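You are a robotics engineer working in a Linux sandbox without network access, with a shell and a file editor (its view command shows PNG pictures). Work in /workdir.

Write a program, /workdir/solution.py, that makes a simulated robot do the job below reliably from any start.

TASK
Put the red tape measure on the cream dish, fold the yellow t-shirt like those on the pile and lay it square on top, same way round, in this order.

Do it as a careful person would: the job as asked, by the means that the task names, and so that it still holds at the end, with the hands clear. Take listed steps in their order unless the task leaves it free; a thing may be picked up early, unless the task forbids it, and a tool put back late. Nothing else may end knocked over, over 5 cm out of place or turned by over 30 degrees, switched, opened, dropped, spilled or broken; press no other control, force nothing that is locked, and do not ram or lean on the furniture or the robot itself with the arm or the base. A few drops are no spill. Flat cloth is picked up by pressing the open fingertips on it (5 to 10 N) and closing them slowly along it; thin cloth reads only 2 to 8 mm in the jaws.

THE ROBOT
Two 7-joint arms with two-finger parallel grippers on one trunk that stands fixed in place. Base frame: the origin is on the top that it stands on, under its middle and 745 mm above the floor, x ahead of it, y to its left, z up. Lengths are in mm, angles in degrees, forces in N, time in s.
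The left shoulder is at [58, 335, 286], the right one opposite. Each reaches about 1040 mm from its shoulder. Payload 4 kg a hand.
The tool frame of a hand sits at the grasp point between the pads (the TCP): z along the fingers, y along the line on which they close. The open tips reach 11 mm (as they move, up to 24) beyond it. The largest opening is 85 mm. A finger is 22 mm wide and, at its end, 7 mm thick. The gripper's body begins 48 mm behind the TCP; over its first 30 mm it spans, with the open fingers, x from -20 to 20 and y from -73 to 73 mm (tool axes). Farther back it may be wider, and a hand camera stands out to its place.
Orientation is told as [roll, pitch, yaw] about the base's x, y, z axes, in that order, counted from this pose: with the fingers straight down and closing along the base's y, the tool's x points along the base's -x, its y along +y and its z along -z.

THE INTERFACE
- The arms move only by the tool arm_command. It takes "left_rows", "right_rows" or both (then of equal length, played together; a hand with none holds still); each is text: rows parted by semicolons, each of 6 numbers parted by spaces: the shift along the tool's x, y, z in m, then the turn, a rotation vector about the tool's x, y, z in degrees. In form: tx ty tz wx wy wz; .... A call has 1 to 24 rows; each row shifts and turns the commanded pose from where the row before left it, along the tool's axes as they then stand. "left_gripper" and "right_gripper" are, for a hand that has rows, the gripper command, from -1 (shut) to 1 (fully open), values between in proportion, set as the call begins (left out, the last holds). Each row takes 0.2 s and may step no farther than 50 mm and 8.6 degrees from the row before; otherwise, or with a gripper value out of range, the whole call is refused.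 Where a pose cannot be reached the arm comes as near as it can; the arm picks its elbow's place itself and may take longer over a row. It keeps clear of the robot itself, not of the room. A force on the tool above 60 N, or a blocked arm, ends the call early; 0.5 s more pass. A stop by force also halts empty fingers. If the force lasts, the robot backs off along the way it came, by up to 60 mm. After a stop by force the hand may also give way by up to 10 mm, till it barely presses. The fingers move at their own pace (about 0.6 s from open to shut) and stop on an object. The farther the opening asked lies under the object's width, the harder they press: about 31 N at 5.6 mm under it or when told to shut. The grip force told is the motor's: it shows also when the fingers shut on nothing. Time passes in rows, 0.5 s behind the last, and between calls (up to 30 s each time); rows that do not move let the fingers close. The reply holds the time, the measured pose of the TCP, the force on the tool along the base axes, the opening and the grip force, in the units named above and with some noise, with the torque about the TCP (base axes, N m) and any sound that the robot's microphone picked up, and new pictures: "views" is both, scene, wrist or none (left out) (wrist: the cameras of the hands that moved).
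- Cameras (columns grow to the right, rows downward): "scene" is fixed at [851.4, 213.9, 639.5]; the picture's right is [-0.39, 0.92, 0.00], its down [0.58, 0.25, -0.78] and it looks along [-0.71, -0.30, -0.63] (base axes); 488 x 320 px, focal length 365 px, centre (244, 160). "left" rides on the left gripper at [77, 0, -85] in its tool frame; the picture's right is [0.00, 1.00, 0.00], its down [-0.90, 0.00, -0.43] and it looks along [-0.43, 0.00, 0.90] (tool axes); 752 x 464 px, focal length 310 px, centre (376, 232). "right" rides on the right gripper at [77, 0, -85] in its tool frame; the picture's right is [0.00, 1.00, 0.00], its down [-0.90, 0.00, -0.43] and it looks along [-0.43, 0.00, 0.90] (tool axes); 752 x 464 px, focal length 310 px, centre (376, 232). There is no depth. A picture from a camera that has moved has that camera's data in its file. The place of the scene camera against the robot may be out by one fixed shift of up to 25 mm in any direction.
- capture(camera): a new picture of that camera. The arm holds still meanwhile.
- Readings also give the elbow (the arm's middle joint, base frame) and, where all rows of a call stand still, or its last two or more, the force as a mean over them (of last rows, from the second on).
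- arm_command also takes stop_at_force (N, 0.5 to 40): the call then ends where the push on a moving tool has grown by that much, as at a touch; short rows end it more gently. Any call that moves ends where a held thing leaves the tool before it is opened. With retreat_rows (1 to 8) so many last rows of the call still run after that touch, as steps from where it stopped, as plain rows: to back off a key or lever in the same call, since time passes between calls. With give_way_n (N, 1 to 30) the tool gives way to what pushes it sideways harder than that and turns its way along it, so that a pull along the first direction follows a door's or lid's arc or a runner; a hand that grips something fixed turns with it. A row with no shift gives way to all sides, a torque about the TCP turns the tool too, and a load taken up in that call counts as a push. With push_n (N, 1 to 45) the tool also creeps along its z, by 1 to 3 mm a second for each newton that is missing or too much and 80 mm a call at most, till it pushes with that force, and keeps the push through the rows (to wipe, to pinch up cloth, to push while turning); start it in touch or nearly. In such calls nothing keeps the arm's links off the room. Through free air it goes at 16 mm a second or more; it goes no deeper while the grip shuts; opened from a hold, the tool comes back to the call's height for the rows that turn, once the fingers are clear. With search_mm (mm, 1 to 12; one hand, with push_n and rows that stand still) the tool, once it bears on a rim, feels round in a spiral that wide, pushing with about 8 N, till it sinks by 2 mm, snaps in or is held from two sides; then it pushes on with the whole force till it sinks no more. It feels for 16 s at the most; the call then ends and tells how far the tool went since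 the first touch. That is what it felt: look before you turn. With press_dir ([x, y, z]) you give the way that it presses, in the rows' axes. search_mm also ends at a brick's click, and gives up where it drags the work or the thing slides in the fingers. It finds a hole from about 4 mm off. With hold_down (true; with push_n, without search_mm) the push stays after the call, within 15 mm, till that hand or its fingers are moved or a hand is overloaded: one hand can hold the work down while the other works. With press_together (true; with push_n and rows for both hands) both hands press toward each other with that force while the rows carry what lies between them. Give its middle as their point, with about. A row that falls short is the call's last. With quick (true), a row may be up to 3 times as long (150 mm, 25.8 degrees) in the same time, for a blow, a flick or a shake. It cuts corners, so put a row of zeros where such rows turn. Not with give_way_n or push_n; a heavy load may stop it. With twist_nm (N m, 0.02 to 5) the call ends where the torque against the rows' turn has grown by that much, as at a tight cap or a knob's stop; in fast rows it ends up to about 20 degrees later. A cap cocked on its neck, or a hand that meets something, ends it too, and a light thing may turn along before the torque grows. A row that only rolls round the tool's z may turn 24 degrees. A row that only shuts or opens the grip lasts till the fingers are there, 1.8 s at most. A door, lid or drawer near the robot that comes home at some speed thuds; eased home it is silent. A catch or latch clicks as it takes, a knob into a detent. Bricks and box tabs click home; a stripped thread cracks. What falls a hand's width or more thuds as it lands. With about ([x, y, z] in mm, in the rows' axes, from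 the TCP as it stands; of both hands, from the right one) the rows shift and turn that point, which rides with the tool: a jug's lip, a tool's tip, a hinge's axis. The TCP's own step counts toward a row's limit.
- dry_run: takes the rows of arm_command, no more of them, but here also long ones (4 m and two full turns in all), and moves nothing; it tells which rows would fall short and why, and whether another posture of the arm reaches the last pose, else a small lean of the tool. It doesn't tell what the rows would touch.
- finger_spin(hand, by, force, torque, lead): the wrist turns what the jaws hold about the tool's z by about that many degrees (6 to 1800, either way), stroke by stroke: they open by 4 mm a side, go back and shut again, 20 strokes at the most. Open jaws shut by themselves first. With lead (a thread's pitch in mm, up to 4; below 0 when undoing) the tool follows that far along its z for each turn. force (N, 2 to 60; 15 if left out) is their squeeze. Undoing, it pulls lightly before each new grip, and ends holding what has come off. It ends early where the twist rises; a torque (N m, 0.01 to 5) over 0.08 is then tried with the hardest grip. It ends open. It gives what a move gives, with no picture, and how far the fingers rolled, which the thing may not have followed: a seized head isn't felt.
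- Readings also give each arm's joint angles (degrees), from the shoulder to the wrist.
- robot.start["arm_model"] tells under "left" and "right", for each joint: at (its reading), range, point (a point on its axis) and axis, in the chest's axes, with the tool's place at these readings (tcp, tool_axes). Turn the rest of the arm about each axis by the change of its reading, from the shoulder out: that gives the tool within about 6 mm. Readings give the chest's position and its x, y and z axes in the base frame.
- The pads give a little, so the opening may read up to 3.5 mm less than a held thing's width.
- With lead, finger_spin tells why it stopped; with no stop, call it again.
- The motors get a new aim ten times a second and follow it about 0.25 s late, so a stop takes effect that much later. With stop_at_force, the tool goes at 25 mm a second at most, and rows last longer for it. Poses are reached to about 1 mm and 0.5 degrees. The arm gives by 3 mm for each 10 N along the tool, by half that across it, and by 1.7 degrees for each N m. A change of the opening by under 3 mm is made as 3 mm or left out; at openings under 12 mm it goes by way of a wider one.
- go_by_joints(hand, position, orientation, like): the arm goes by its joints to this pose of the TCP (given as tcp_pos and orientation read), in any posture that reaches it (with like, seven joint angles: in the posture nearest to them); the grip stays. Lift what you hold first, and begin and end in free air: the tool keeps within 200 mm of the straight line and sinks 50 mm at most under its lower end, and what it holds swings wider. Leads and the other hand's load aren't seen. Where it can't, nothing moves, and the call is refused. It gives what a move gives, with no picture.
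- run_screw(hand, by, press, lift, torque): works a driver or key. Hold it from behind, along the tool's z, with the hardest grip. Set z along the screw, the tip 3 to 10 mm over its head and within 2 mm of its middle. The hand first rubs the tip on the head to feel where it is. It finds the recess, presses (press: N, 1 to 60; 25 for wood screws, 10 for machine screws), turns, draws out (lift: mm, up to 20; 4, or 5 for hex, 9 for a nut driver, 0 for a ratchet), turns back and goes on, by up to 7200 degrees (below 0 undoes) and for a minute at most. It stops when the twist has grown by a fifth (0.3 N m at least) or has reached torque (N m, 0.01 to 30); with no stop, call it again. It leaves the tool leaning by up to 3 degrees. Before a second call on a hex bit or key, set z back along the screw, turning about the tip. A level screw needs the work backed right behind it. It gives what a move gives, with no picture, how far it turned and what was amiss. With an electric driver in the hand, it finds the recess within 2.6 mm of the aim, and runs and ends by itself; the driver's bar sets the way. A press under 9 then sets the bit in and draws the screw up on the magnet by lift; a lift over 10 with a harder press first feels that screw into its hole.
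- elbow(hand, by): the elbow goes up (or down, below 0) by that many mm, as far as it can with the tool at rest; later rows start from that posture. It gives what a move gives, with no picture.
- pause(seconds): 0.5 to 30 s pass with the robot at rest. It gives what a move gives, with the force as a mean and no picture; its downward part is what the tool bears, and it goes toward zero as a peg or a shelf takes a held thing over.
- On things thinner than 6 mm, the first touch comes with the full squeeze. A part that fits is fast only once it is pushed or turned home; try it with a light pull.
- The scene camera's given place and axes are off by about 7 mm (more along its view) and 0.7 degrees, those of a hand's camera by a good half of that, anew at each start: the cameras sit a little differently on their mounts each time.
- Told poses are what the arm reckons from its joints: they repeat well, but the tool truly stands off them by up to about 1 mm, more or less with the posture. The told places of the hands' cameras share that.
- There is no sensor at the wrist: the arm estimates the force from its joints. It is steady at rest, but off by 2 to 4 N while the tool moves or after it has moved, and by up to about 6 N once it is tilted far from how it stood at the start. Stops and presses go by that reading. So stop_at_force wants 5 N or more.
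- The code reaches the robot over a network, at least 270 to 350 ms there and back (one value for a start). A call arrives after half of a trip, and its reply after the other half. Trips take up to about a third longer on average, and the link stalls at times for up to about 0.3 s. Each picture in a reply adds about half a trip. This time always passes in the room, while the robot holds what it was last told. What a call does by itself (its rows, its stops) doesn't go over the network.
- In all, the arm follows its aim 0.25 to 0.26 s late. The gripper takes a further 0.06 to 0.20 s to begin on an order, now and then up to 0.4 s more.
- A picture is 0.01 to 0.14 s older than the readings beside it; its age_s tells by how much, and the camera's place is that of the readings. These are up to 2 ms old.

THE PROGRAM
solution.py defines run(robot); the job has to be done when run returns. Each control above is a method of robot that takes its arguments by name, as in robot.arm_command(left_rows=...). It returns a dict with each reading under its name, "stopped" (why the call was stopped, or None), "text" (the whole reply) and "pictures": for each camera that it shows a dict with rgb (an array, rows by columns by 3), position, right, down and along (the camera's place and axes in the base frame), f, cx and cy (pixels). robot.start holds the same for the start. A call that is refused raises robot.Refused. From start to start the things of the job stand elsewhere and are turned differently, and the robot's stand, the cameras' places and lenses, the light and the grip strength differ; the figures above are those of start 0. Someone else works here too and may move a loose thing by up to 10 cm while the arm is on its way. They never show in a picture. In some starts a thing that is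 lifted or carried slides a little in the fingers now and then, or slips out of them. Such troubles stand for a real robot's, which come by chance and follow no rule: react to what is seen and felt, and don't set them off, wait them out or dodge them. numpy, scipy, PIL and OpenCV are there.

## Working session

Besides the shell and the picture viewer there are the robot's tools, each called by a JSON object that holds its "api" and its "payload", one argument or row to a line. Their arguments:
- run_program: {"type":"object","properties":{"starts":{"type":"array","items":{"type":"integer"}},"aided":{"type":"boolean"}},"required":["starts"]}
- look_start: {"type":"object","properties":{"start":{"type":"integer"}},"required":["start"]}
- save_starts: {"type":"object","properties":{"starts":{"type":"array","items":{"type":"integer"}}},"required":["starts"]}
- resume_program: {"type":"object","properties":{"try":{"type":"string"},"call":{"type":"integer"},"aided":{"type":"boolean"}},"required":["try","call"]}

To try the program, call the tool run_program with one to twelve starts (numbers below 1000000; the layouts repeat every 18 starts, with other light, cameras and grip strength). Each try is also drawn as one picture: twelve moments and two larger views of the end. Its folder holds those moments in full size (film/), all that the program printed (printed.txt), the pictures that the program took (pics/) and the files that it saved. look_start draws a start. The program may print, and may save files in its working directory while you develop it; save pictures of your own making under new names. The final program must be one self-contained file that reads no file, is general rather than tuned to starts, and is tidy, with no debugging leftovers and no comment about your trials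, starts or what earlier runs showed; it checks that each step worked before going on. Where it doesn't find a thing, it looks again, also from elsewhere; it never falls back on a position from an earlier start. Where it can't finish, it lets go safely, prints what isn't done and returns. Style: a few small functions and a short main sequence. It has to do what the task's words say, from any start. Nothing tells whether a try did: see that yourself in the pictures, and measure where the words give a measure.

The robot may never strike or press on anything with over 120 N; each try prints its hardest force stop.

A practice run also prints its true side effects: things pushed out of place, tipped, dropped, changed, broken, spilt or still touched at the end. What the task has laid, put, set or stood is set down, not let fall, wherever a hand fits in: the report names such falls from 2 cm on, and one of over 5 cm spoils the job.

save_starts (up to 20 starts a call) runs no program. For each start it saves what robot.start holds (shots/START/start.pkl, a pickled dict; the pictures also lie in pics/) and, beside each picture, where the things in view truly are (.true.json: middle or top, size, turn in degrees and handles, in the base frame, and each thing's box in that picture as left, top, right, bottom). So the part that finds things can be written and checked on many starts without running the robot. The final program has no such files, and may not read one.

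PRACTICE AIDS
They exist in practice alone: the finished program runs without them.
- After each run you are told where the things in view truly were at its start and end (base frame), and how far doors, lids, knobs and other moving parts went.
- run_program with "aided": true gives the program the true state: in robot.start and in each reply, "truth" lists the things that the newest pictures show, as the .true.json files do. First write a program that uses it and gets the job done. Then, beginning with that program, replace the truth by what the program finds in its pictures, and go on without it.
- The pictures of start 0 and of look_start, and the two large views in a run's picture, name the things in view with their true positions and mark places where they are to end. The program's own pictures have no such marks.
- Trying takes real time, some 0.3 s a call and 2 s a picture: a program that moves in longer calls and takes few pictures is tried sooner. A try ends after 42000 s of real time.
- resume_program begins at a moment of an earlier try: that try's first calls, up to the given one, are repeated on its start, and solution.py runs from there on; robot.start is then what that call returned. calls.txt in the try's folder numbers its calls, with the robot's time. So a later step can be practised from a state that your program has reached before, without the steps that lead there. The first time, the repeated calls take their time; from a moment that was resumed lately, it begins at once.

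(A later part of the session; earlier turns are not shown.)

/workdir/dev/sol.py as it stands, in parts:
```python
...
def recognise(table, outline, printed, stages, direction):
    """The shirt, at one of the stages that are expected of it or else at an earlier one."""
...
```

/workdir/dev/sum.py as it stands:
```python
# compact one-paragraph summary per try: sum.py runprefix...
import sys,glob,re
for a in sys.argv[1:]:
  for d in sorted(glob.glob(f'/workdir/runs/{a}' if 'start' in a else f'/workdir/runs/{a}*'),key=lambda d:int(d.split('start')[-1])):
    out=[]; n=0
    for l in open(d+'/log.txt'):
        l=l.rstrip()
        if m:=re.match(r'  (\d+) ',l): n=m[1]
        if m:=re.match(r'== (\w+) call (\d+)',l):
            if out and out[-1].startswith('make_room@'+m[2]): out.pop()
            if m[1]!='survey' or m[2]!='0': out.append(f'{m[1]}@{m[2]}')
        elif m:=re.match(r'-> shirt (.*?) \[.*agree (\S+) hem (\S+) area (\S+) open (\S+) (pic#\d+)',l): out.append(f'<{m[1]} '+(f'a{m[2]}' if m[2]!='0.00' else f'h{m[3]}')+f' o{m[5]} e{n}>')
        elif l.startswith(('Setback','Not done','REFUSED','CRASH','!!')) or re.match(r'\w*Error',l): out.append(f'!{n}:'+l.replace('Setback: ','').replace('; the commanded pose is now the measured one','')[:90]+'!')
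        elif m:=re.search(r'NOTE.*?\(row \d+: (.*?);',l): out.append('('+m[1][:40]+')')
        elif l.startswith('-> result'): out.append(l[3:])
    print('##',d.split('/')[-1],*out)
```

```bash
cd /workdir; python3 dev/sum.py 036 | sed 's/<crumpled h[0-9.]* o0.2[34] e2[0-9]> //; s/move_tape@[0-9]* ![0-9]*:the tape measure was missed! /TM /'
```

```text
## 036_start18 !0:!! [50, 76, 70, 35]! move_tape@47 slide_dish@61 slide_dish@68 unfold@70 lay_by_sleeves@88 <hem out h4.8 o0.65 e99> lay_flat@99 <flat a1.00 o0.95 e119> fold_side@119 <minus open a0.93 o0.72 e134> fold_side@134 <strip a0.90 o0.48 e148> fold_in_half@148 !149:REFUSED go_by_joints it found no way there; nothing moved! !157:stopped in row 2 (right hand): the arm was blocked (forearm on the robot's body)! <strip a1.00 o0.49 e165> fold_in_half@165 !166:REFUSED go_by_joints it found no way there; nothing moved! <packet a1.00 o0.28 e180> slide_dish@180 slide_dish@188 lay_on_pile@190 result box [[-88,213],[-84,33],[88,32],[89,226]] neck [3, 26] own [[29,45],[-31,53],[55,113],[-42,102]] top 102 pic#59
## 036_start19 !0:!! [40, 68, 64, 20]! move_tape@46 !52:stopped in row 9 (left hand): the held thing left the tool! slide_dish@63 (the arm would meet the other arm) !71:an arm fell short! (the arm would meet the other arm) slide_dish@74 (the arm would meet the other arm) !75:an arm fell short! (the arm would meet the other arm) slide_dish@78 (the arm would meet the other arm) !79:an arm fell short! (the arm would meet the other arm) slide_dish@82 (the arm would meet the other arm) !83:an arm fell short! slide_dish@86 (the arm would meet the other arm) !87:an arm fell short! unfold@90 (the arm would meet the other arm) !91:an arm fell short! (the arm would meet the other arm) !92:an arm fell short! (the arm would meet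 the other arm) !93:an arm fell short! <crumpled h24.8 o0.23 e98> unfold@98 lay_by_sleeves@116 <hem out h4.2 o0.72 e128> lay_flat@128 <flat a0.99 o0.92 e146> fold_side@146 <minus open a0.96 o0.7 e160> make_room@160 <minus open a0.98 o0.7 e174> fold_side@174 <strip a0.99 o0.47 e188> fold_in_half@188 !189:REFUSED go_by_joints it found no way there; nothing moved! <packet a0.98 o0.26 e203> slide_dish@203 slide_dish@212 lay_on_pile@214 result box [[-80,21],[98,27],[97,192],[-57,207]] neck [-30, 18] own [[37,26],[-57,15],[55,105],[-46,70]] top 99 pic#61
## 036_start20 !0:!! [50, 76, 70, 35]! move_tape@46 unfold@60 lay_by_sleeves@79 <hem out h4.3 o0.66 e90> lay_flat@90 <flat a0.99 o0.95 e110> fold_side@110 <minus open a1.00 o0.71 e125> make_room@125 <minus open a0.96 o0.73 e139> fold_side@139 <strip a0.93 o0.48 e153> fold_in_half@153 !154:REFUSED go_by_joints it found no way there; nothing moved! !162:stopped in row 2 (right hand): the arm was blocked (forearm on the robot's body)! <strip a0.94 o0.48 e168> fold_in_half@168 !169:REFUSED go_by_joints it found no way there; nothing moved! <packet a1.00 o0.28 e182> lay_on_pile@182 !194:stopped in row 3 (right hand): the force on the tool passed its limit at 64 N (the reading! <packet a0.96 o0.27 e203> lay_on_pile@203 !213:the fingers shut on nothing! <packet a0.95 o0.28 e222> lay_on_pile@222 !232:the fingers shut on nothing! <packet a0.95 o0.28 e241> unfold@241 !252:no cloth under the hand! <crumpled h30.4 o0.2 e262> unfold@262
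## 036_start21 !0:!! [50, 76, 68, 20]! move_tape@47 slide_dish@61 (the arm would meet the other arm) !68:an arm fell short! (the arm would meet the other arm) slide_dish@71 unfold@74 lay_by_sleeves@92 <hem out h4.6 o0.67 e104> lay_flat@104 <flat a1.00 o0.95 e122> fold_side@122 <minus open a0.97 o0.72 e136> fold_side@136 <strip a0.99 o0.49 e152> fold_in_half@152 <packet a1.00 o0.28 e165> lay_on_pile@165 !175:the fingers missed the lower layers! <packet a1.00 o0.27 e184> lay_on_pile@184 result box [[-65,213],[-83,15],[78,7],[103,195]] neck [-10, 7] own [[24,32],[-12,37],[61,93],[-9,100]] top 91 pic#57 slide_dish@201 slide_dish@208
## 036_start22 !0:!! [40, 68, 64, 20]! TM move_tape@60 slide_dish@74 slide_dish@81 unfold@83 lay_by_sleeves@102 <hem out h7.6 o0.7 e113> lay_flat@113 (the arm would meet the robot's body) !117:an arm fell short! <hem out h8.0 o0.7 e124> lay_flat@124 (the arm would meet the robot's body) !128:an arm fell short! <hem out h7.5 o0.7 e135> unfold@135 (the arm would meet the other arm) !138:an arm fell short! <hem out h7.6 o0.7 e145> lay_flat@145 (the arm would meet the robot's body) !149:an arm fell short! <hem out h6.0 o0.7 e156> lay_flat@156 (the arm would meet the robot's body) !160:an arm fell short! <hem out h7.1 o0.7 e167> unfold@167 lay_by_sleeves@185 <crumpled h14.5 o0.66 e195> lay_by_sleeves@204 <hem out h4.8 o0.71 e213> lay_flat@213 <face up h6.2 o0.88 e231> unfold@231
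## 036_start23 !0:!! [50, 76, 68, 20]! move_tape@48 slide_dish@62 slide_dish@70 unfold@73 lay_by_sleeves@92 <hem out h4.7 o0.69 e106> lay_flat@106 !112:stopped in row 2 (right hand): the held thing left the tool! <hem out h4.2 o0.69 e121> lay_flat@121 <flat a0.73 o0.72 e139> make_room@139 <flat a0.81 o0.85 e154> fold_side@154 (the arm would meet the robot's body) !158:an arm fell short! <flat a0.79 o0.85 e165> fold_side@165 (the arm would meet the robot's body) !169:an arm fell short! <flat a0.78 o0.85 e176> unfold@176 lay_by_sleeves@195 <crumpled h17.5 o0.57 e207> lay_by_sleeves@215 <hem out h5.0 o0.71 e225> lay_flat@225 <crumpled h9.5 o0.55 e245> unfold@245
## 036_start25 !0:!! [58, 84, 68, 20]! move_tape@49 unfold@67 lay_by_sleeves@88 <crumpled h12.6 o0.46 e95> lay_by_sleeves@104 <crumpled h12.6 o0.46 e115> unfold@115 !124:the arms have no way there! <crumpled h10.9 o0.46 e134> unfold@134 !142:the arms have no way there! <crumpled h10.4 o0.46 e152> unfold@152 !160:a hand has lost its hold! <crumpled h10.8 o0.46 e165> unfold@165 lay_by_sleeves@188 <crumpled h13.3 o0.34 e198> lay_by_sleeves@207 <crumpled h11.6 o0.41 e215> unfold@215 lay_by_sleeves@236 <crumpled h14.6 o0.6 e244> lay_by_sleeves@254 <hem out h3.4 o0.64 e262> lay_flat@262
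## 036_start27 !0:!! [58, 84, 68, 20]! move_tape@48 unfold@62 lay_by_sleeves@81 <hem out h3.9 o0.73 e93> lay_flat@93 <flat a0.73 o0.72 e111> make_room@111 <flat a1.00 o0.91 e126> fold_side@126 (the arm would meet the robot's body) !130:an arm fell short! <flat a0.99 o0.91 e137> fold_side@137 (the arm would meet the robot's body) !142:an arm fell short! <flat a0.99 o0.91 e150> unfold@150 lay_by_sleeves@169 <crumpled h8.3 o0.59 e181> lay_by_sleeves@189 <crumpled h18.2 o0.57 e201> unfold@201 lay_by_sleeves@220 <crumpled h11.2 o0.61 e231> lay_by_sleeves@239 <crumpled h19.0 o0.57 e251> unfold@251
## 036_start28 !0:!! [50, 76, 68, 20]! move_tape@48 unfold@65 lay_by_sleeves@83 <hem out h4.4 o0.68 e92> lay_flat@92 <flat a1.00 o0.88 e113> fold_side@113 <minus open a0.96 o0.62 e130> make_room@130 <minus open a1.00 o0.73 e146> fold_side@146 <strip a1.00 o0.48 e160> make_room@160 <strip a1.00 o0.51 e174> fold_in_half@174 <packet a1.00 o0.29 e187> lay_on_pile@187 !200:the fingers missed the lower layers! <packet a1.00 o0.27 e211> lay_on_pile@211 !224:the fingers missed the lower layers! <packet a0.89 o0.26 e234> lay_on_pile@234 !246:the fingers missed the lower layers! <packet a0.82 o0.26 e256> unfold@256
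## 036_start31 !0:!! [40, 68, 64, 20]! move_tape@45 slide_dish@59 slide_dish@67 unfold@69 lay_by_sleeves@89 <hem out h2.7 o0.69 e103> lay_flat@103 <flat a0.88 o0.96 e124> fold_side@124 <plus open a0.86 o0.71 e139> fold_side@139 <strip a0.99 o0.49 e153> make_room@153 <strip a1.00 o0.47 e168> fold_in_half@168 <packet a1.00 o0.28 e182> lay_on_pile@182 result box [[-87,34],[143,22],[236,154],[103,239]] neck [1, 45] own [[203,102],[168,68],[-25,92],[-46,118]] top 98 pic#56 slide_dish@200 slide_dish@208
## 036_start33 !0:!! [58, 84, 68, 20]! move_tape@44 unfold@58 lay_by_sleeves@77 <hem out h3.7 o0.71 e89> lay_flat@89 <flat a0.85 o0.92 e109> fold_side@109 <minus open a1.00 o0.7 e123> fold_side@123 <strip a0.99 o0.47 e139> make_room@139 <strip a1.00 o0.48 e153> fold_in_half@153 !154:REFUSED go_by_joints it found no way there; nothing moved! <packet a0.98 o0.28 e167> lay_on_pile@167 !170:REFUSED go_by_joints it found no way there; nothing moved! !170:REFUSED go_by_joints it found no way there; nothing moved! result box [[-66,192],[-67,20],[59,5],[102,216]] neck [10, 13] own [[55,58],[117,187],[0,128],[65,97]] top 113 pic#53
## 036_start35 !0:!! [50, 76, 70, 35]! <crumpled h26.0 o0.24 e32> move_tape@55 unfold@75 lay_by_sleeves@94 <hem out h4.9 o0.68 e103> lay_flat@103 <flat a0.95 o0.93 e124> fold_side@124 <plus open a0.96 o0.7 e138> fold_side@138 <strip a1.00 o0.5 e152> fold_in_half@152 <packet a1.00 o0.29 e165> lay_on_pile@165 result box [[-86,27],[84,11],[105,173],[-56,195]] neck [-15, 24] own [[29,12],[26,37],[50,71],[-27,72]] top 126 pic#53
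```

```bash
cd /workdir
R=190 python3 dev/ex.py 3 0.8 036_18:q59 036_19:q61 036_21:q57 036_31:q56 036_33:q53 036_35:q53
```

```text
(no output)
```

View /workdir/dev/v.png

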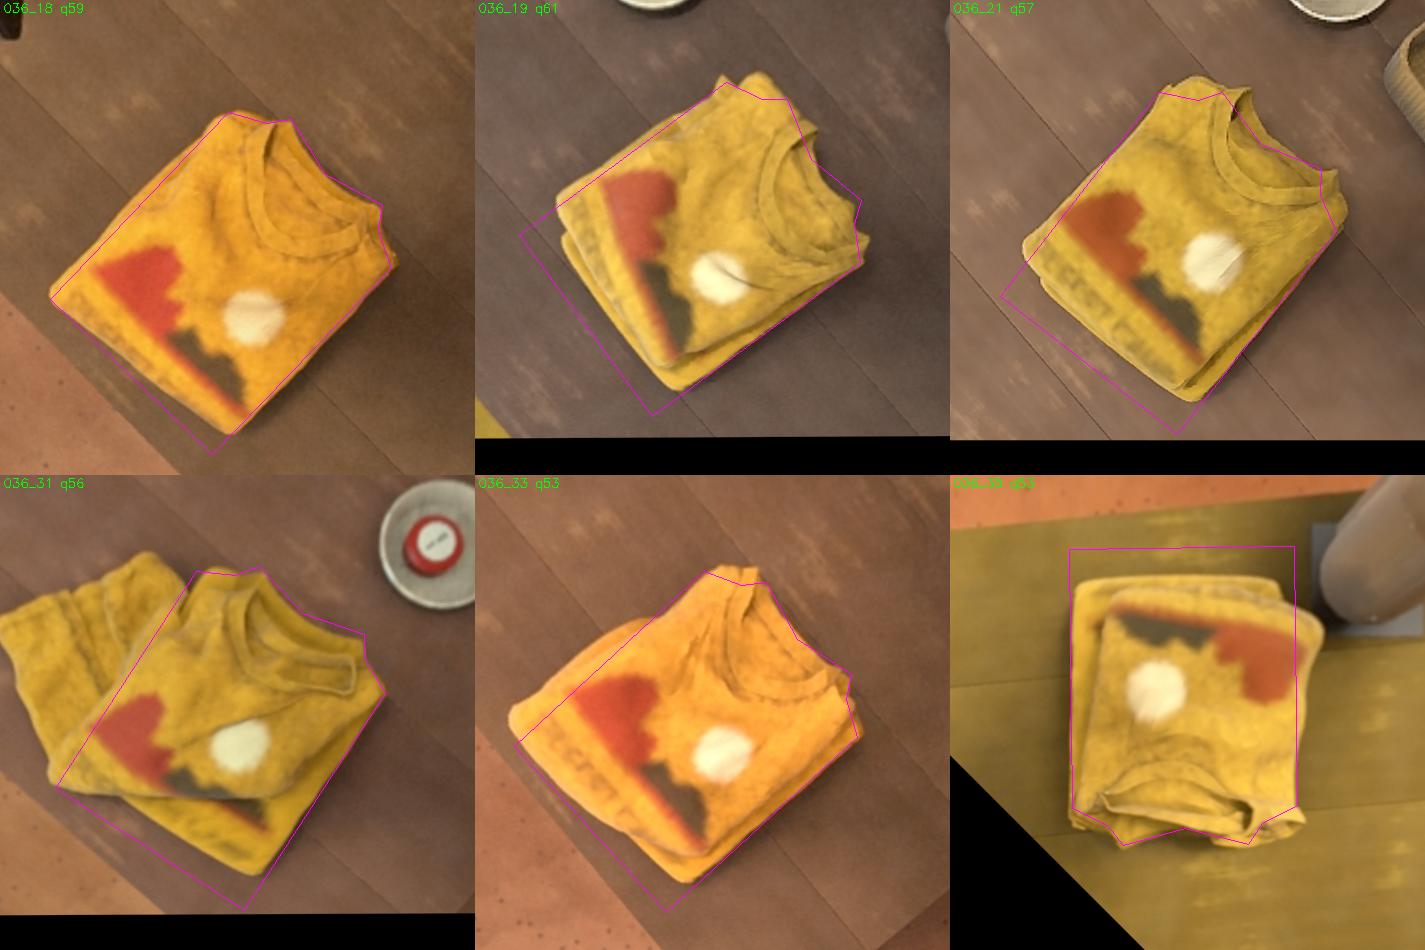

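```bash
cd /workdir && cat dev/parts/e_cloth.py && cat dev/parts/h_steps.py
```

```text
# ---------------------------------------------------------------- handling cloth
# A grip is a frame on the cloth's edge that points out of the cloth.

HOVER, PRESS, TIP_BITE = 190, 9, 32


def pinch_pose(grip, bite):
    return pose(place(grip, (0, -bite)), 0, grip[2] + 90)


def roomy(table, grip, bite):
    """The grip on a tip of cloth, swung round the inner finger until the outer one has room on the table."""
    swung = {turn: shifted(shifted(grip, (0, -bite), turn), (0, bite)) for turn in (0, 25, -25, 50, -50, 75, -75)}
    return swung[max(swung, key=lambda turn: min(table.room(place(swung[turn], (0, 20))), 50) - abs(turn) / 20)]


def half_turns(paths):
    """The paths with each hand either way round, turning as little as it can against the line between the hands."""
    paths = {hand: np.array(path) for hand, path in paths.items()}
    line = wrap(heading(paths[LEFT] - paths[RIGHT]) - 90) if len(paths) == 2 else 0
    for hand, path in paths.items():
        path[:, 3] = line + np.unwrap(path[:, 3] - line, period=180)
    choices = [[path + pose((0, 0), 0, easy_yaw(hand, path.mean(0), path[:, 3].mean() + turn) - path[:, 3].mean()) for turn in (0, 180)]
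               for hand, path in paths.items()]
    return [dict(zip(paths, choice)) for choice in product(*choices)]


def beside_pile(table, outlines):
    points = np.vstack([np.empty((0, 2)), *outlines])
    points = points[clearance(points, table.things["pile"]) > 20]
    if not len(points):
        raise Setback("no cloth under the hand")
    return points


def sight(arms, grips, yaws, height):
    """The grips, moved along their headings to where each hand's own camera finds the edge."""
    arms.approach({hand: pose(grip, HOVER, yaws[hand]) for hand, grip in grips.items()})
    return {hand: edge_near(beside_pile(arms.table, [outline for outline, _ in arms.view(hand).cloths(height)]), grip)
            for hand, grip in grips.items()}


def pinch(arms, grips, yaws, bite, thickness=2):
    """One finger pins the cloth while the other slides up to it over the table and takes all its layers."""
    def jaws(hand, width, height=0):
        tilt = -vec(grips[hand][2]) * min(np.degrees(np.arctan2(thickness, width + 7)), 2.5 * thickness)
        return pose(place(grips[hand], (0, width / 2 - bite)), thickness / 2 + height, yaws[hand], tilt)

    widths = np.r_[np.linspace(bite + 20, 26, 2 + (bite > 30)), 0]
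    arms.move({hand: [jaws(hand, widths[0], height) for height in (90, 28, 10, 1)] for hand in grips}, widths[0])
    arms.stay(grips, 3, push_n=PRESS)
    for wider, width in zip(widths, widths[1:]):
        steps = {hand: arms.poses[hand] + np.linspace(0, jaws(hand, max(width, thickness)) - jaws(hand, wider), 2) for hand in grips}
        arms.send({hand: rows(step) + [STILL] for hand, step in steps.items()}, width, push_n=PRESS)
    arms.holding.update(grips)
    if any(arms.read(hand, "gripper_width") < 0.7 for hand in grips):
        raise Setback("the fingers shut on nothing")


def grasp(arms, grips, paths, bite, thickness=2):
    """Pinches the cloth with the hands turned to suit the paths that follow, and returns those paths."""
    paths = arms.easiest(half_turns({hand: [pinch_pose(grip, bite), *paths[hand]] for hand, grip in grips.items()}))
    yaws = {hand: path[0, 3] for hand, path in paths.items()}
    found = sight(arms, grips, yaws, thickness + 3)
    pinch(arms, found, yaws, bite, thickness)
    fading = np.linspace(1, 0, len(next(iter(paths.values()))))[:, None] ** 2
    return {hand: (path + fading * pose(found[hand] - grips[hand], 0, 0))[1:] for hand, path in paths.items()}


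def within_reach(hand, path, anchor):
    """The path, drawn toward the anchor wherever the hand would have to lean too far."""
    def lean_cost(station):
        return settle(keyframes({hand: [station]}, [parked(LEFT), parked(RIGHT)])[0], [hand], np.zeros(4))[1]

    path = np.array(path)
    for station in path:
        while norm(station[:2] - anchor[:2]) > 10 and lean_cost(pose(station, station[2], station[3])) > 25:
            station[:2] += 10 * unit(anchor[:2] - station[:2])
    return path


def lay(arms, paths, way=None, stroke=40):
    """Carries the held cloth along the paths, lets go at their end and strokes its edge down."""
    arms.move(paths, step=36)
    arms.holding.clear()
    arms.stay(paths, 1, 28)
    strokes = {}
    for hand, path in paths.items():
        here, onward = arms.poses[hand], vec(heading(path[-1] - path[-3]) if way is None else way)
        strokes[hand] = within_reach(hand, [here + pose((stroke + out) * onward, up, 0) for out, up in ((-22, 4), (0, 15), (5, 100))], here)
    arms.move(strokes)


def share_out(grips, paths, first_hands=(LEFT, RIGHT)):
    """Two grips and their paths, each given to the hand that it suits."""
    spots = np.stack([np.vstack([grip[:2], np.array(path)[:, :2]]) for grip, path in zip(grips, paths)], 1)
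    first = min(first_hands, key=lambda hand: awkwardness(spots[:, ::SIDE[hand]]).sum())
    return dict(zip((first, 1 - first), grips)), dict(zip((first, 1 - first), paths))


def sweep(frame, across, hang):
    """The path that lays hanging cloth out behind a hand, which ends on the frame's x axis."""
    stations = ((hang + 70, hang + 25), (hang - 20, hang - 55), (40, 22), (0, 6))
    return [pose(place(frame, (across, -back)), height, frame[2] + 90) for back, height in stations]


def arc(start, end, yaw, rise, top):
    """The path that turns a flap over from one spot to another."""
    return [pose(start + (end - start) * (1 - np.cos(angle)) / 2, 3 + rise * norm(end - start) / 2 * np.sin(angle) + top * min(angle, 1), yaw)
            for angle in np.linspace(0, np.pi, 15)[1:]]


def let_go(arms):
    """Sets down whatever is held, where there is room if it hangs, and lifts the hands clear."""
    hands = [hand for hand in arms.holding if arms.read(hand, "gripper_width") > 0.7]
    arms.holding.clear()
    try:
        if hands and arms.poses[hands, 2].max() > 150:
            spots = arms.table.spots(30)
            spot = spots[np.argmax(arms.table.room(spots) - sum(remoteness(hand, spots) for hand in hands))]
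            shift = pose(spot - arms.poses[hands, :2].mean(0), 0, 0)
            arms.move({hand: [arms.raised(hand, 420) + shift if hand in hands else parked(hand)] for hand in (LEFT, RIGHT)})
        if hands:
            arms.move({hand: [arms.raised(hand, min(arms.poses[hand, 2], 90))] for hand in hands})
            arms.move({hand: [arms.raised(hand, min(arms.poses[hand, 2], 20))] for hand in hands}, stop_at_force=6)
    except Setback:
        pass
    low = [hand for hand in (LEFT, RIGHT) if hand in hands or arms.poses[hand, 2] < 150]
    try:
        if low:
            arms.move({hand: [arms.poses[hand] + pose((0, 0), 4, 0)] for hand in low})
            arms.stay(low, 1, min(WIDE_OPEN, max(arms.read(hand, "gripper_width") for hand in low) + 25))
            arms.move({hand: [arms.poses[hand] + pose((0, 0), max(0, 150 - arms.poses[hand, 2]), 0)] for hand in low})
    except Setback:
        pass


# ---------------------------------------------------------------- spreading the shirt out

def draw_out(job, tip, facing):
    """Hangs the shirt from a tip and trails it on the table, its print up; the other hand takes the far sleeve."""
    arms, holder, tail = job.arms, 1 - job.plus_hand, site(job, tail_need)[0]
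    tip, start = roomy(job.table, tip, TIP_BITE), place(tail, (0, TAIL_LENGTH))
    options = []
    for side in (90, -90):
        first = easy_yaw(holder, tip, tip[2] + side)
        turned = easy_yaw(holder, start, first + tail[2] - facing - 25)
        stations = [pose(place(tail, (0, y)), height, turned) for y, height in ((TAIL_LENGTH, 465), (TAIL_LENGTH - 65, 400), (0, 180))]
        options.append({holder: [pose(tip, 130, first), pose((tip[:2] + start) / 2, 470, first), *stations]})
    path = arms.easiest(options)[holder]
    yaws = {holder: path[0][3]}
    pinch(arms, sight(arms, {holder: tip}, yaws, 8), yaws, TIP_BITE)
    arms.move({holder: path[:3]})
    arms.move({holder: path[3:]})
    trailing = place(tail, (0, TAIL_LENGTH - 90))
    outlines = [outline for outline, _ in arms.look(start, HOVER).cloths() if depth_in(outline, trailing) > -50]
    end = roomy(job.table, corner(beside_pile(job.table, outlines), tail[2]), TIP_BITE)
    grasp(arms, {job.plus_hand: end}, {job.plus_hand: [pose(end, 300, tail[2])]}, TIP_BITE)


def lay_by_sleeves(job):
    """Stretches the shirt between the hands and lays it down with its hem trailing."""
    arms, frame = job.arms, site(job, hem_out_need)[0]
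    end = shifted(frame, (0, CUFF_LINE), 180)
    first = min((LEFT, RIGHT), key=lambda hand: handling(end[None], both(215, 0, -360), [hand])[0])
    sides = {first: 1, 1 - first: -1}

    def hanging(hand, half):
        return pose(place(end, (sides[hand] * half, -220)), 370, end[2] + 90)

    half = min(norm(np.diff(arms.poses[:, :2], axis=0)) / 2, 185)
    paths = arms.easiest(half_turns({hand: [hanging(hand, half), *sweep(end, side * 215, 290)] for hand, side in sides.items()}))
    arms.move({hand: [arms.poses[hand] + pose((0, 0), 150, 0), path[0]] for hand, path in paths.items()})
    arms.move({hand: [pose(hanging(hand, 218), 370, path[0, 3])] for hand, path in paths.items()}, step=5, stop_at_force=5)
    half = norm(np.diff(arms.poses[:, :2], axis=0)) / 2 - 8
    lay(arms, {hand: [pose(station, station[2], paths[hand][0, 3]) for station in sweep(end, side * half, 290)] for hand, side in sides.items()})
    examine(job, frame, [(0, 300)])
    return frame, {hand: -side for hand, side in sides.items()}


def unfold(job):
    """From any state, gets a sleeve into each hand and the hem out on the table."""
    stage, frame, outline = job.shirt
    if stage == "face up":
        tip = corner(outline, frame[2] - 100)
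    else:
        middle = centroid(outline)
        tip = corner(outline, heading(outline[norm(outline - middle, axis=1).argmax()] - middle))
    draw_out(job, tip, tip[2] + 180 * (stage == "face up"))
    frame, sides = lay_by_sleeves(job)
    if job.shirt.stage == "crumpled":  # one hand had a corner of the hem, and the sleeve trails behind it
        outline = job.shirt.outline
        sleeve = max((corner(outline, frame[2] + turn) for turn in (-45, 45)), key=lambda tip: np.abs(local(frame, tip)).sum())
        grips = {hand: sleeve if side * local(frame, sleeve)[0] > 0 else corner(outline, frame[2] - 125 * side) for hand, side in sides.items()}
        grasp(job.arms, grips, {hand: [] for hand in grips}, TIP_BITE)
        lay_by_sleeves(job)


def lay_flat(job):
    """Lifts the shirt by the corners of its hem and lays it out at full length."""
    _, frame, outline = job.shirt
    goal = site(job, flat_need)[0]
    end = shifted(goal, (0, LENGTH - 25))
    grips = [np.array([*corner(outline, frame[2] + turn)[:2], frame[2] + 0.7 * turn]) for turn in (-45, 45)]
    grips, _ = share_out(grips, [[grip] for grip in grips])
    paths = {}
    for hand, grip in grips.items():
        across = (HEM_HALF - 17) * (1 if hand == job.plus_hand else -1)
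        held = np.sign(local(frame, grip)[0]) * abs(across)
        paths[hand] = [pose(place(frame, (held, LENGTH - back)), height, frame[2] + 90) for back, height in ((50, 150), (150, 440))]
        paths[hand] += sweep(end, across, 395)
    paths = grasp(job.arms, grips, paths, 34)
    job.arms.move({hand: path[:3] for hand, path in paths.items()})
    lay(job.arms, {hand: path[3:] for hand, path in paths.items()})
    examine(job, goal)


# ---------------------------------------------------------------- folding

def side_grips(shirt, side):
    """The tip of that side's sleeve, and its seam above the hem."""
    x, y = local(shirt.frame, shirt.outline).T
    spots = [side * x - 0.35 * np.abs(y - CUFF[1]) - 1000 * (y > 220), side * x - np.abs(y - SEAM_GRIP)]
    return [np.array([*shirt.outline[merit.argmax()], shirt.frame[2] - 90 * side]) for merit in spots]


def make_room(job):
    """Drags the shirt by one side, if that is worth it for the next folds; tells whether it did."""
    stage, frame, _ = job.shirt
    least, best = fold_need(job, frame[None], stage)[0] - DRAG_PRICE, None
    for side in (1, -1):
        grips = side_grips(job.shirt, side)
        held = local(frame, np.array(grips)) - (side * DRAG_BITE, 0)
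        taking = handling(frame[None], [held])[0] + lack(25 - job.table.room(np.array(grips)[:, :2])).sum()

        def cost(frames):
            shift = local(frame, place(frames[:, None], held)) - held
            dragging = (lack(2 * np.abs(shift[..., 1]) - side * shift[..., 0] - 10) + shift[..., 0] ** 2 / 5e4).sum(-1)
            return taking + dragging + handling(frames, [held]) + fold_need(job, frames, stage)

        if taking < least:
            goal, total = job.table.best_site(cost)
            if total < least:
                least, best = total, (grips, held, goal)
    if best is None:
        return False
    grips, held, goal = best
    goal[2] = frame[2] + wrap(goal[2] - frame[2])
    middle = held.mean(0)
    stations = np.linspace(shifted(frame, middle), shifted(goal, middle), 6)
    paths = [[pose(place(station, spot - middle), 6, station[2]) for station in stations] for spot in held]
    lay(job.arms, grasp(job.arms, *share_out(grips, paths), DRAG_BITE, 3), grips[0][2] + goal[2] - frame[2])
    examine(job, goal, stages=[stage])
    return True


def fold_side(job):
    stage, frame, _ = job.shirt
    side = min(AFTER_FOLD[stage], key=lambda side: side_need(job, frame[None], stage, side)[0])
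    grips, paths = side_grips(job.shirt, side), []
    for grip in grips:
        start = place(grip, (0, -BITE))
        x, y = local(frame, start)
        paths.append(arc(start, place(frame, (2 * side * FOLD_LINE - x, y)), frame[2], 0.6, 12))
    lay(job.arms, grasp(job.arms, *share_out(grips, paths), BITE))
    examine(job, frame, stages=[AFTER_FOLD[stage][side], stage])


def span_at(shirt, length):
    """The middle of the folded shirt at that length, and how far from it the hands take hold."""
    x, y = local(shirt.frame, shirt.outline).T
    x = x[np.argsort(np.abs(y - length))[:40]]
    return (x.min() + x.max()) / 2, np.clip(np.ptp(x) / 2 - 13, 60, HAND_GAP / 2)


def fold_in_half(job):
    """Brings the hem over to the shoulders."""
    shirt, bite = job.shirt, 32
    pull = min(PULLS, key=lambda pull: half_fold_need(job, shirt.frame[None], pull)[0])
    pulled, yaw = shifted(shirt.frame, (0, pull)), shirt.frame[2] + 90
    middle, half = span_at(shirt, LENGTH - 35)
    grips, paths = [], []
    for across in (half, -half):
        grips.append(shifted(shirt.frame, (middle + across, LENGTH)))
        start, end = place(pulled, [(middle + across, LENGTH - bite), (span_at(shirt, 80)[0] + across, HEM_LANDING + bite)])
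        paths.append([pose(start, 6, yaw), *arc(start, end, yaw, 0.75, 14)])
    lay(job.arms, grasp(job.arms, *share_out(grips, paths, [job.plus_hand]), bite, 4))
    examine(job, pulled, [(0, 100)], ["packet", "strip"])


def turn_over(packet, pile, across):
    """The path that lifts the packet by its shoulders until it hangs, and lays it on the pile from its fold on."""
    hang, angles = (LENGTH + HEM_LANDING) / 2 - PACKET_GRIP - 10, np.linspace(0, 1.57, 12)
    up = [pose(place(packet, (across, PACKET_GRIP + 0.7 * hang * (1 - np.cos(angle)))), 8 + (hang + 20) * np.sin(angle),
               packet[2] + 90, 16 * np.cos(angle) * vec(packet[2])) for angle in angles[1::2]]
    down = [pose(place(pile, (-across, PACKET_GRIP + hang - (hang + 8) * np.sin(angle))), PACKET_TOP + hang * np.cos(angle) ** 1.3,
                 pile[2] + 90, END_LEAN * np.sin(angle) * vec(pile[2])) for angle in angles]
    return up + [pose(end, PACKET_TOP + hang + 20, end[3]) for end in (up[-1], down[0])] + down


def lay_on_pile(job):
    """Takes hem and shoulders together, and turns the packet face up as it goes down on the pile."""
    locate_pile(job, place(job.pile, (0, FOLDED_LENGTH / 2)))
    middle, half = span_at(job.shirt, PACKET_GRIP)
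    packet = shifted(job.shirt.frame, (middle, 0))
    grips = [shifted(packet, (across, 22), 180) for across in (half, -half)]
    paths = [turn_over(packet, job.pile, across) for across in (half, -half)]
    paths = grasp(job.arms, *share_out(grips, paths, [job.plus_hand]), PACKET_GRIP - 24, 6.5)
    if min(job.arms.read(hand, "gripper_width") for hand in paths) < 4:
        raise Setback("the fingers missed the lower layers")
    for hand, path in paths.items():
        path[7:] = within_reach(hand, path[7:], path[-1])
    job.arms.move({hand: path[:8] for hand, path in paths.items()}, step=32)
    lay(job.arms, {hand: path[8:] for hand, path in paths.items()}, job.pile[2] + 180, stroke=PACKET_GRIP)
    job.arms.look(place(job.pile, (0, FOLDED_LENGTH / 2)), 380)
    return True


def shift_dish(job, goal):
    return norm(goal - job.dish) < 25 or persist(job, slide_dish, 5, goal)


def advance_shirt(job):
    """Takes the shirt one stage on from where it is; where a stage will not give way, it begins afresh."""
    stage = job.shirt.stage
    if stage == "unknown":
        examine(job, job.shirt.frame, stages=[stage for stage in job.stages[-1:] if stage in SHAPES])
        return
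    if job.stages[-3:] == [stage] * 3 or stage == "hem out" and job.stages[-2:] == [stage] * 2:
        stage = "crumpled"
    job.stages.append(stage)
    try:
        if stage in ("crumpled", "face up"):
            shift_dish(job, job.parking)
            unfold(job)
        elif stage == "hem out":
            lay_flat(job)
        elif stage == "packet":
            if push_need(job.table, job.dish, job.home[None], job.shirt)[0] < 2:
                shift_dish(job, job.home)
            return lay_on_pile(job)
        elif not make_room(job):
            fold_in_half(job) if stage == "strip" else fold_side(job)
    except Setback:
        job.shirt = job.shirt._replace(stage="unknown")
        raise


def persist(job, step, turns, *details):
    """Repeats a step until it finds its work done, letting go safely after each setback."""
    for _ in range(turns):
        try:
            if step(job, *details):
                return True
        except (Setback, job.arms.robot.Refused) as setback:
            print("Setback:", setback)
            let_go(job.arms)
    return False


def run(robot):
    job = Job(robot)
    if not (persist(job, survey, 2) and persist(job, put_tape_on_dish, 6)):
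        print("Not done: the tape measure is not on the dish, and the t-shirt is not folded.")
        return
    job.home, job.parking = job.dish, dish_parking(job)
    if not persist(job, advance_shirt, 30):
        print("Not done: the t-shirt does not lie folded on the pile.")
    if not shift_dish(job, job.home):
        print("Not done: the dish is not back in its place.")
    job.arms.approach({})
```

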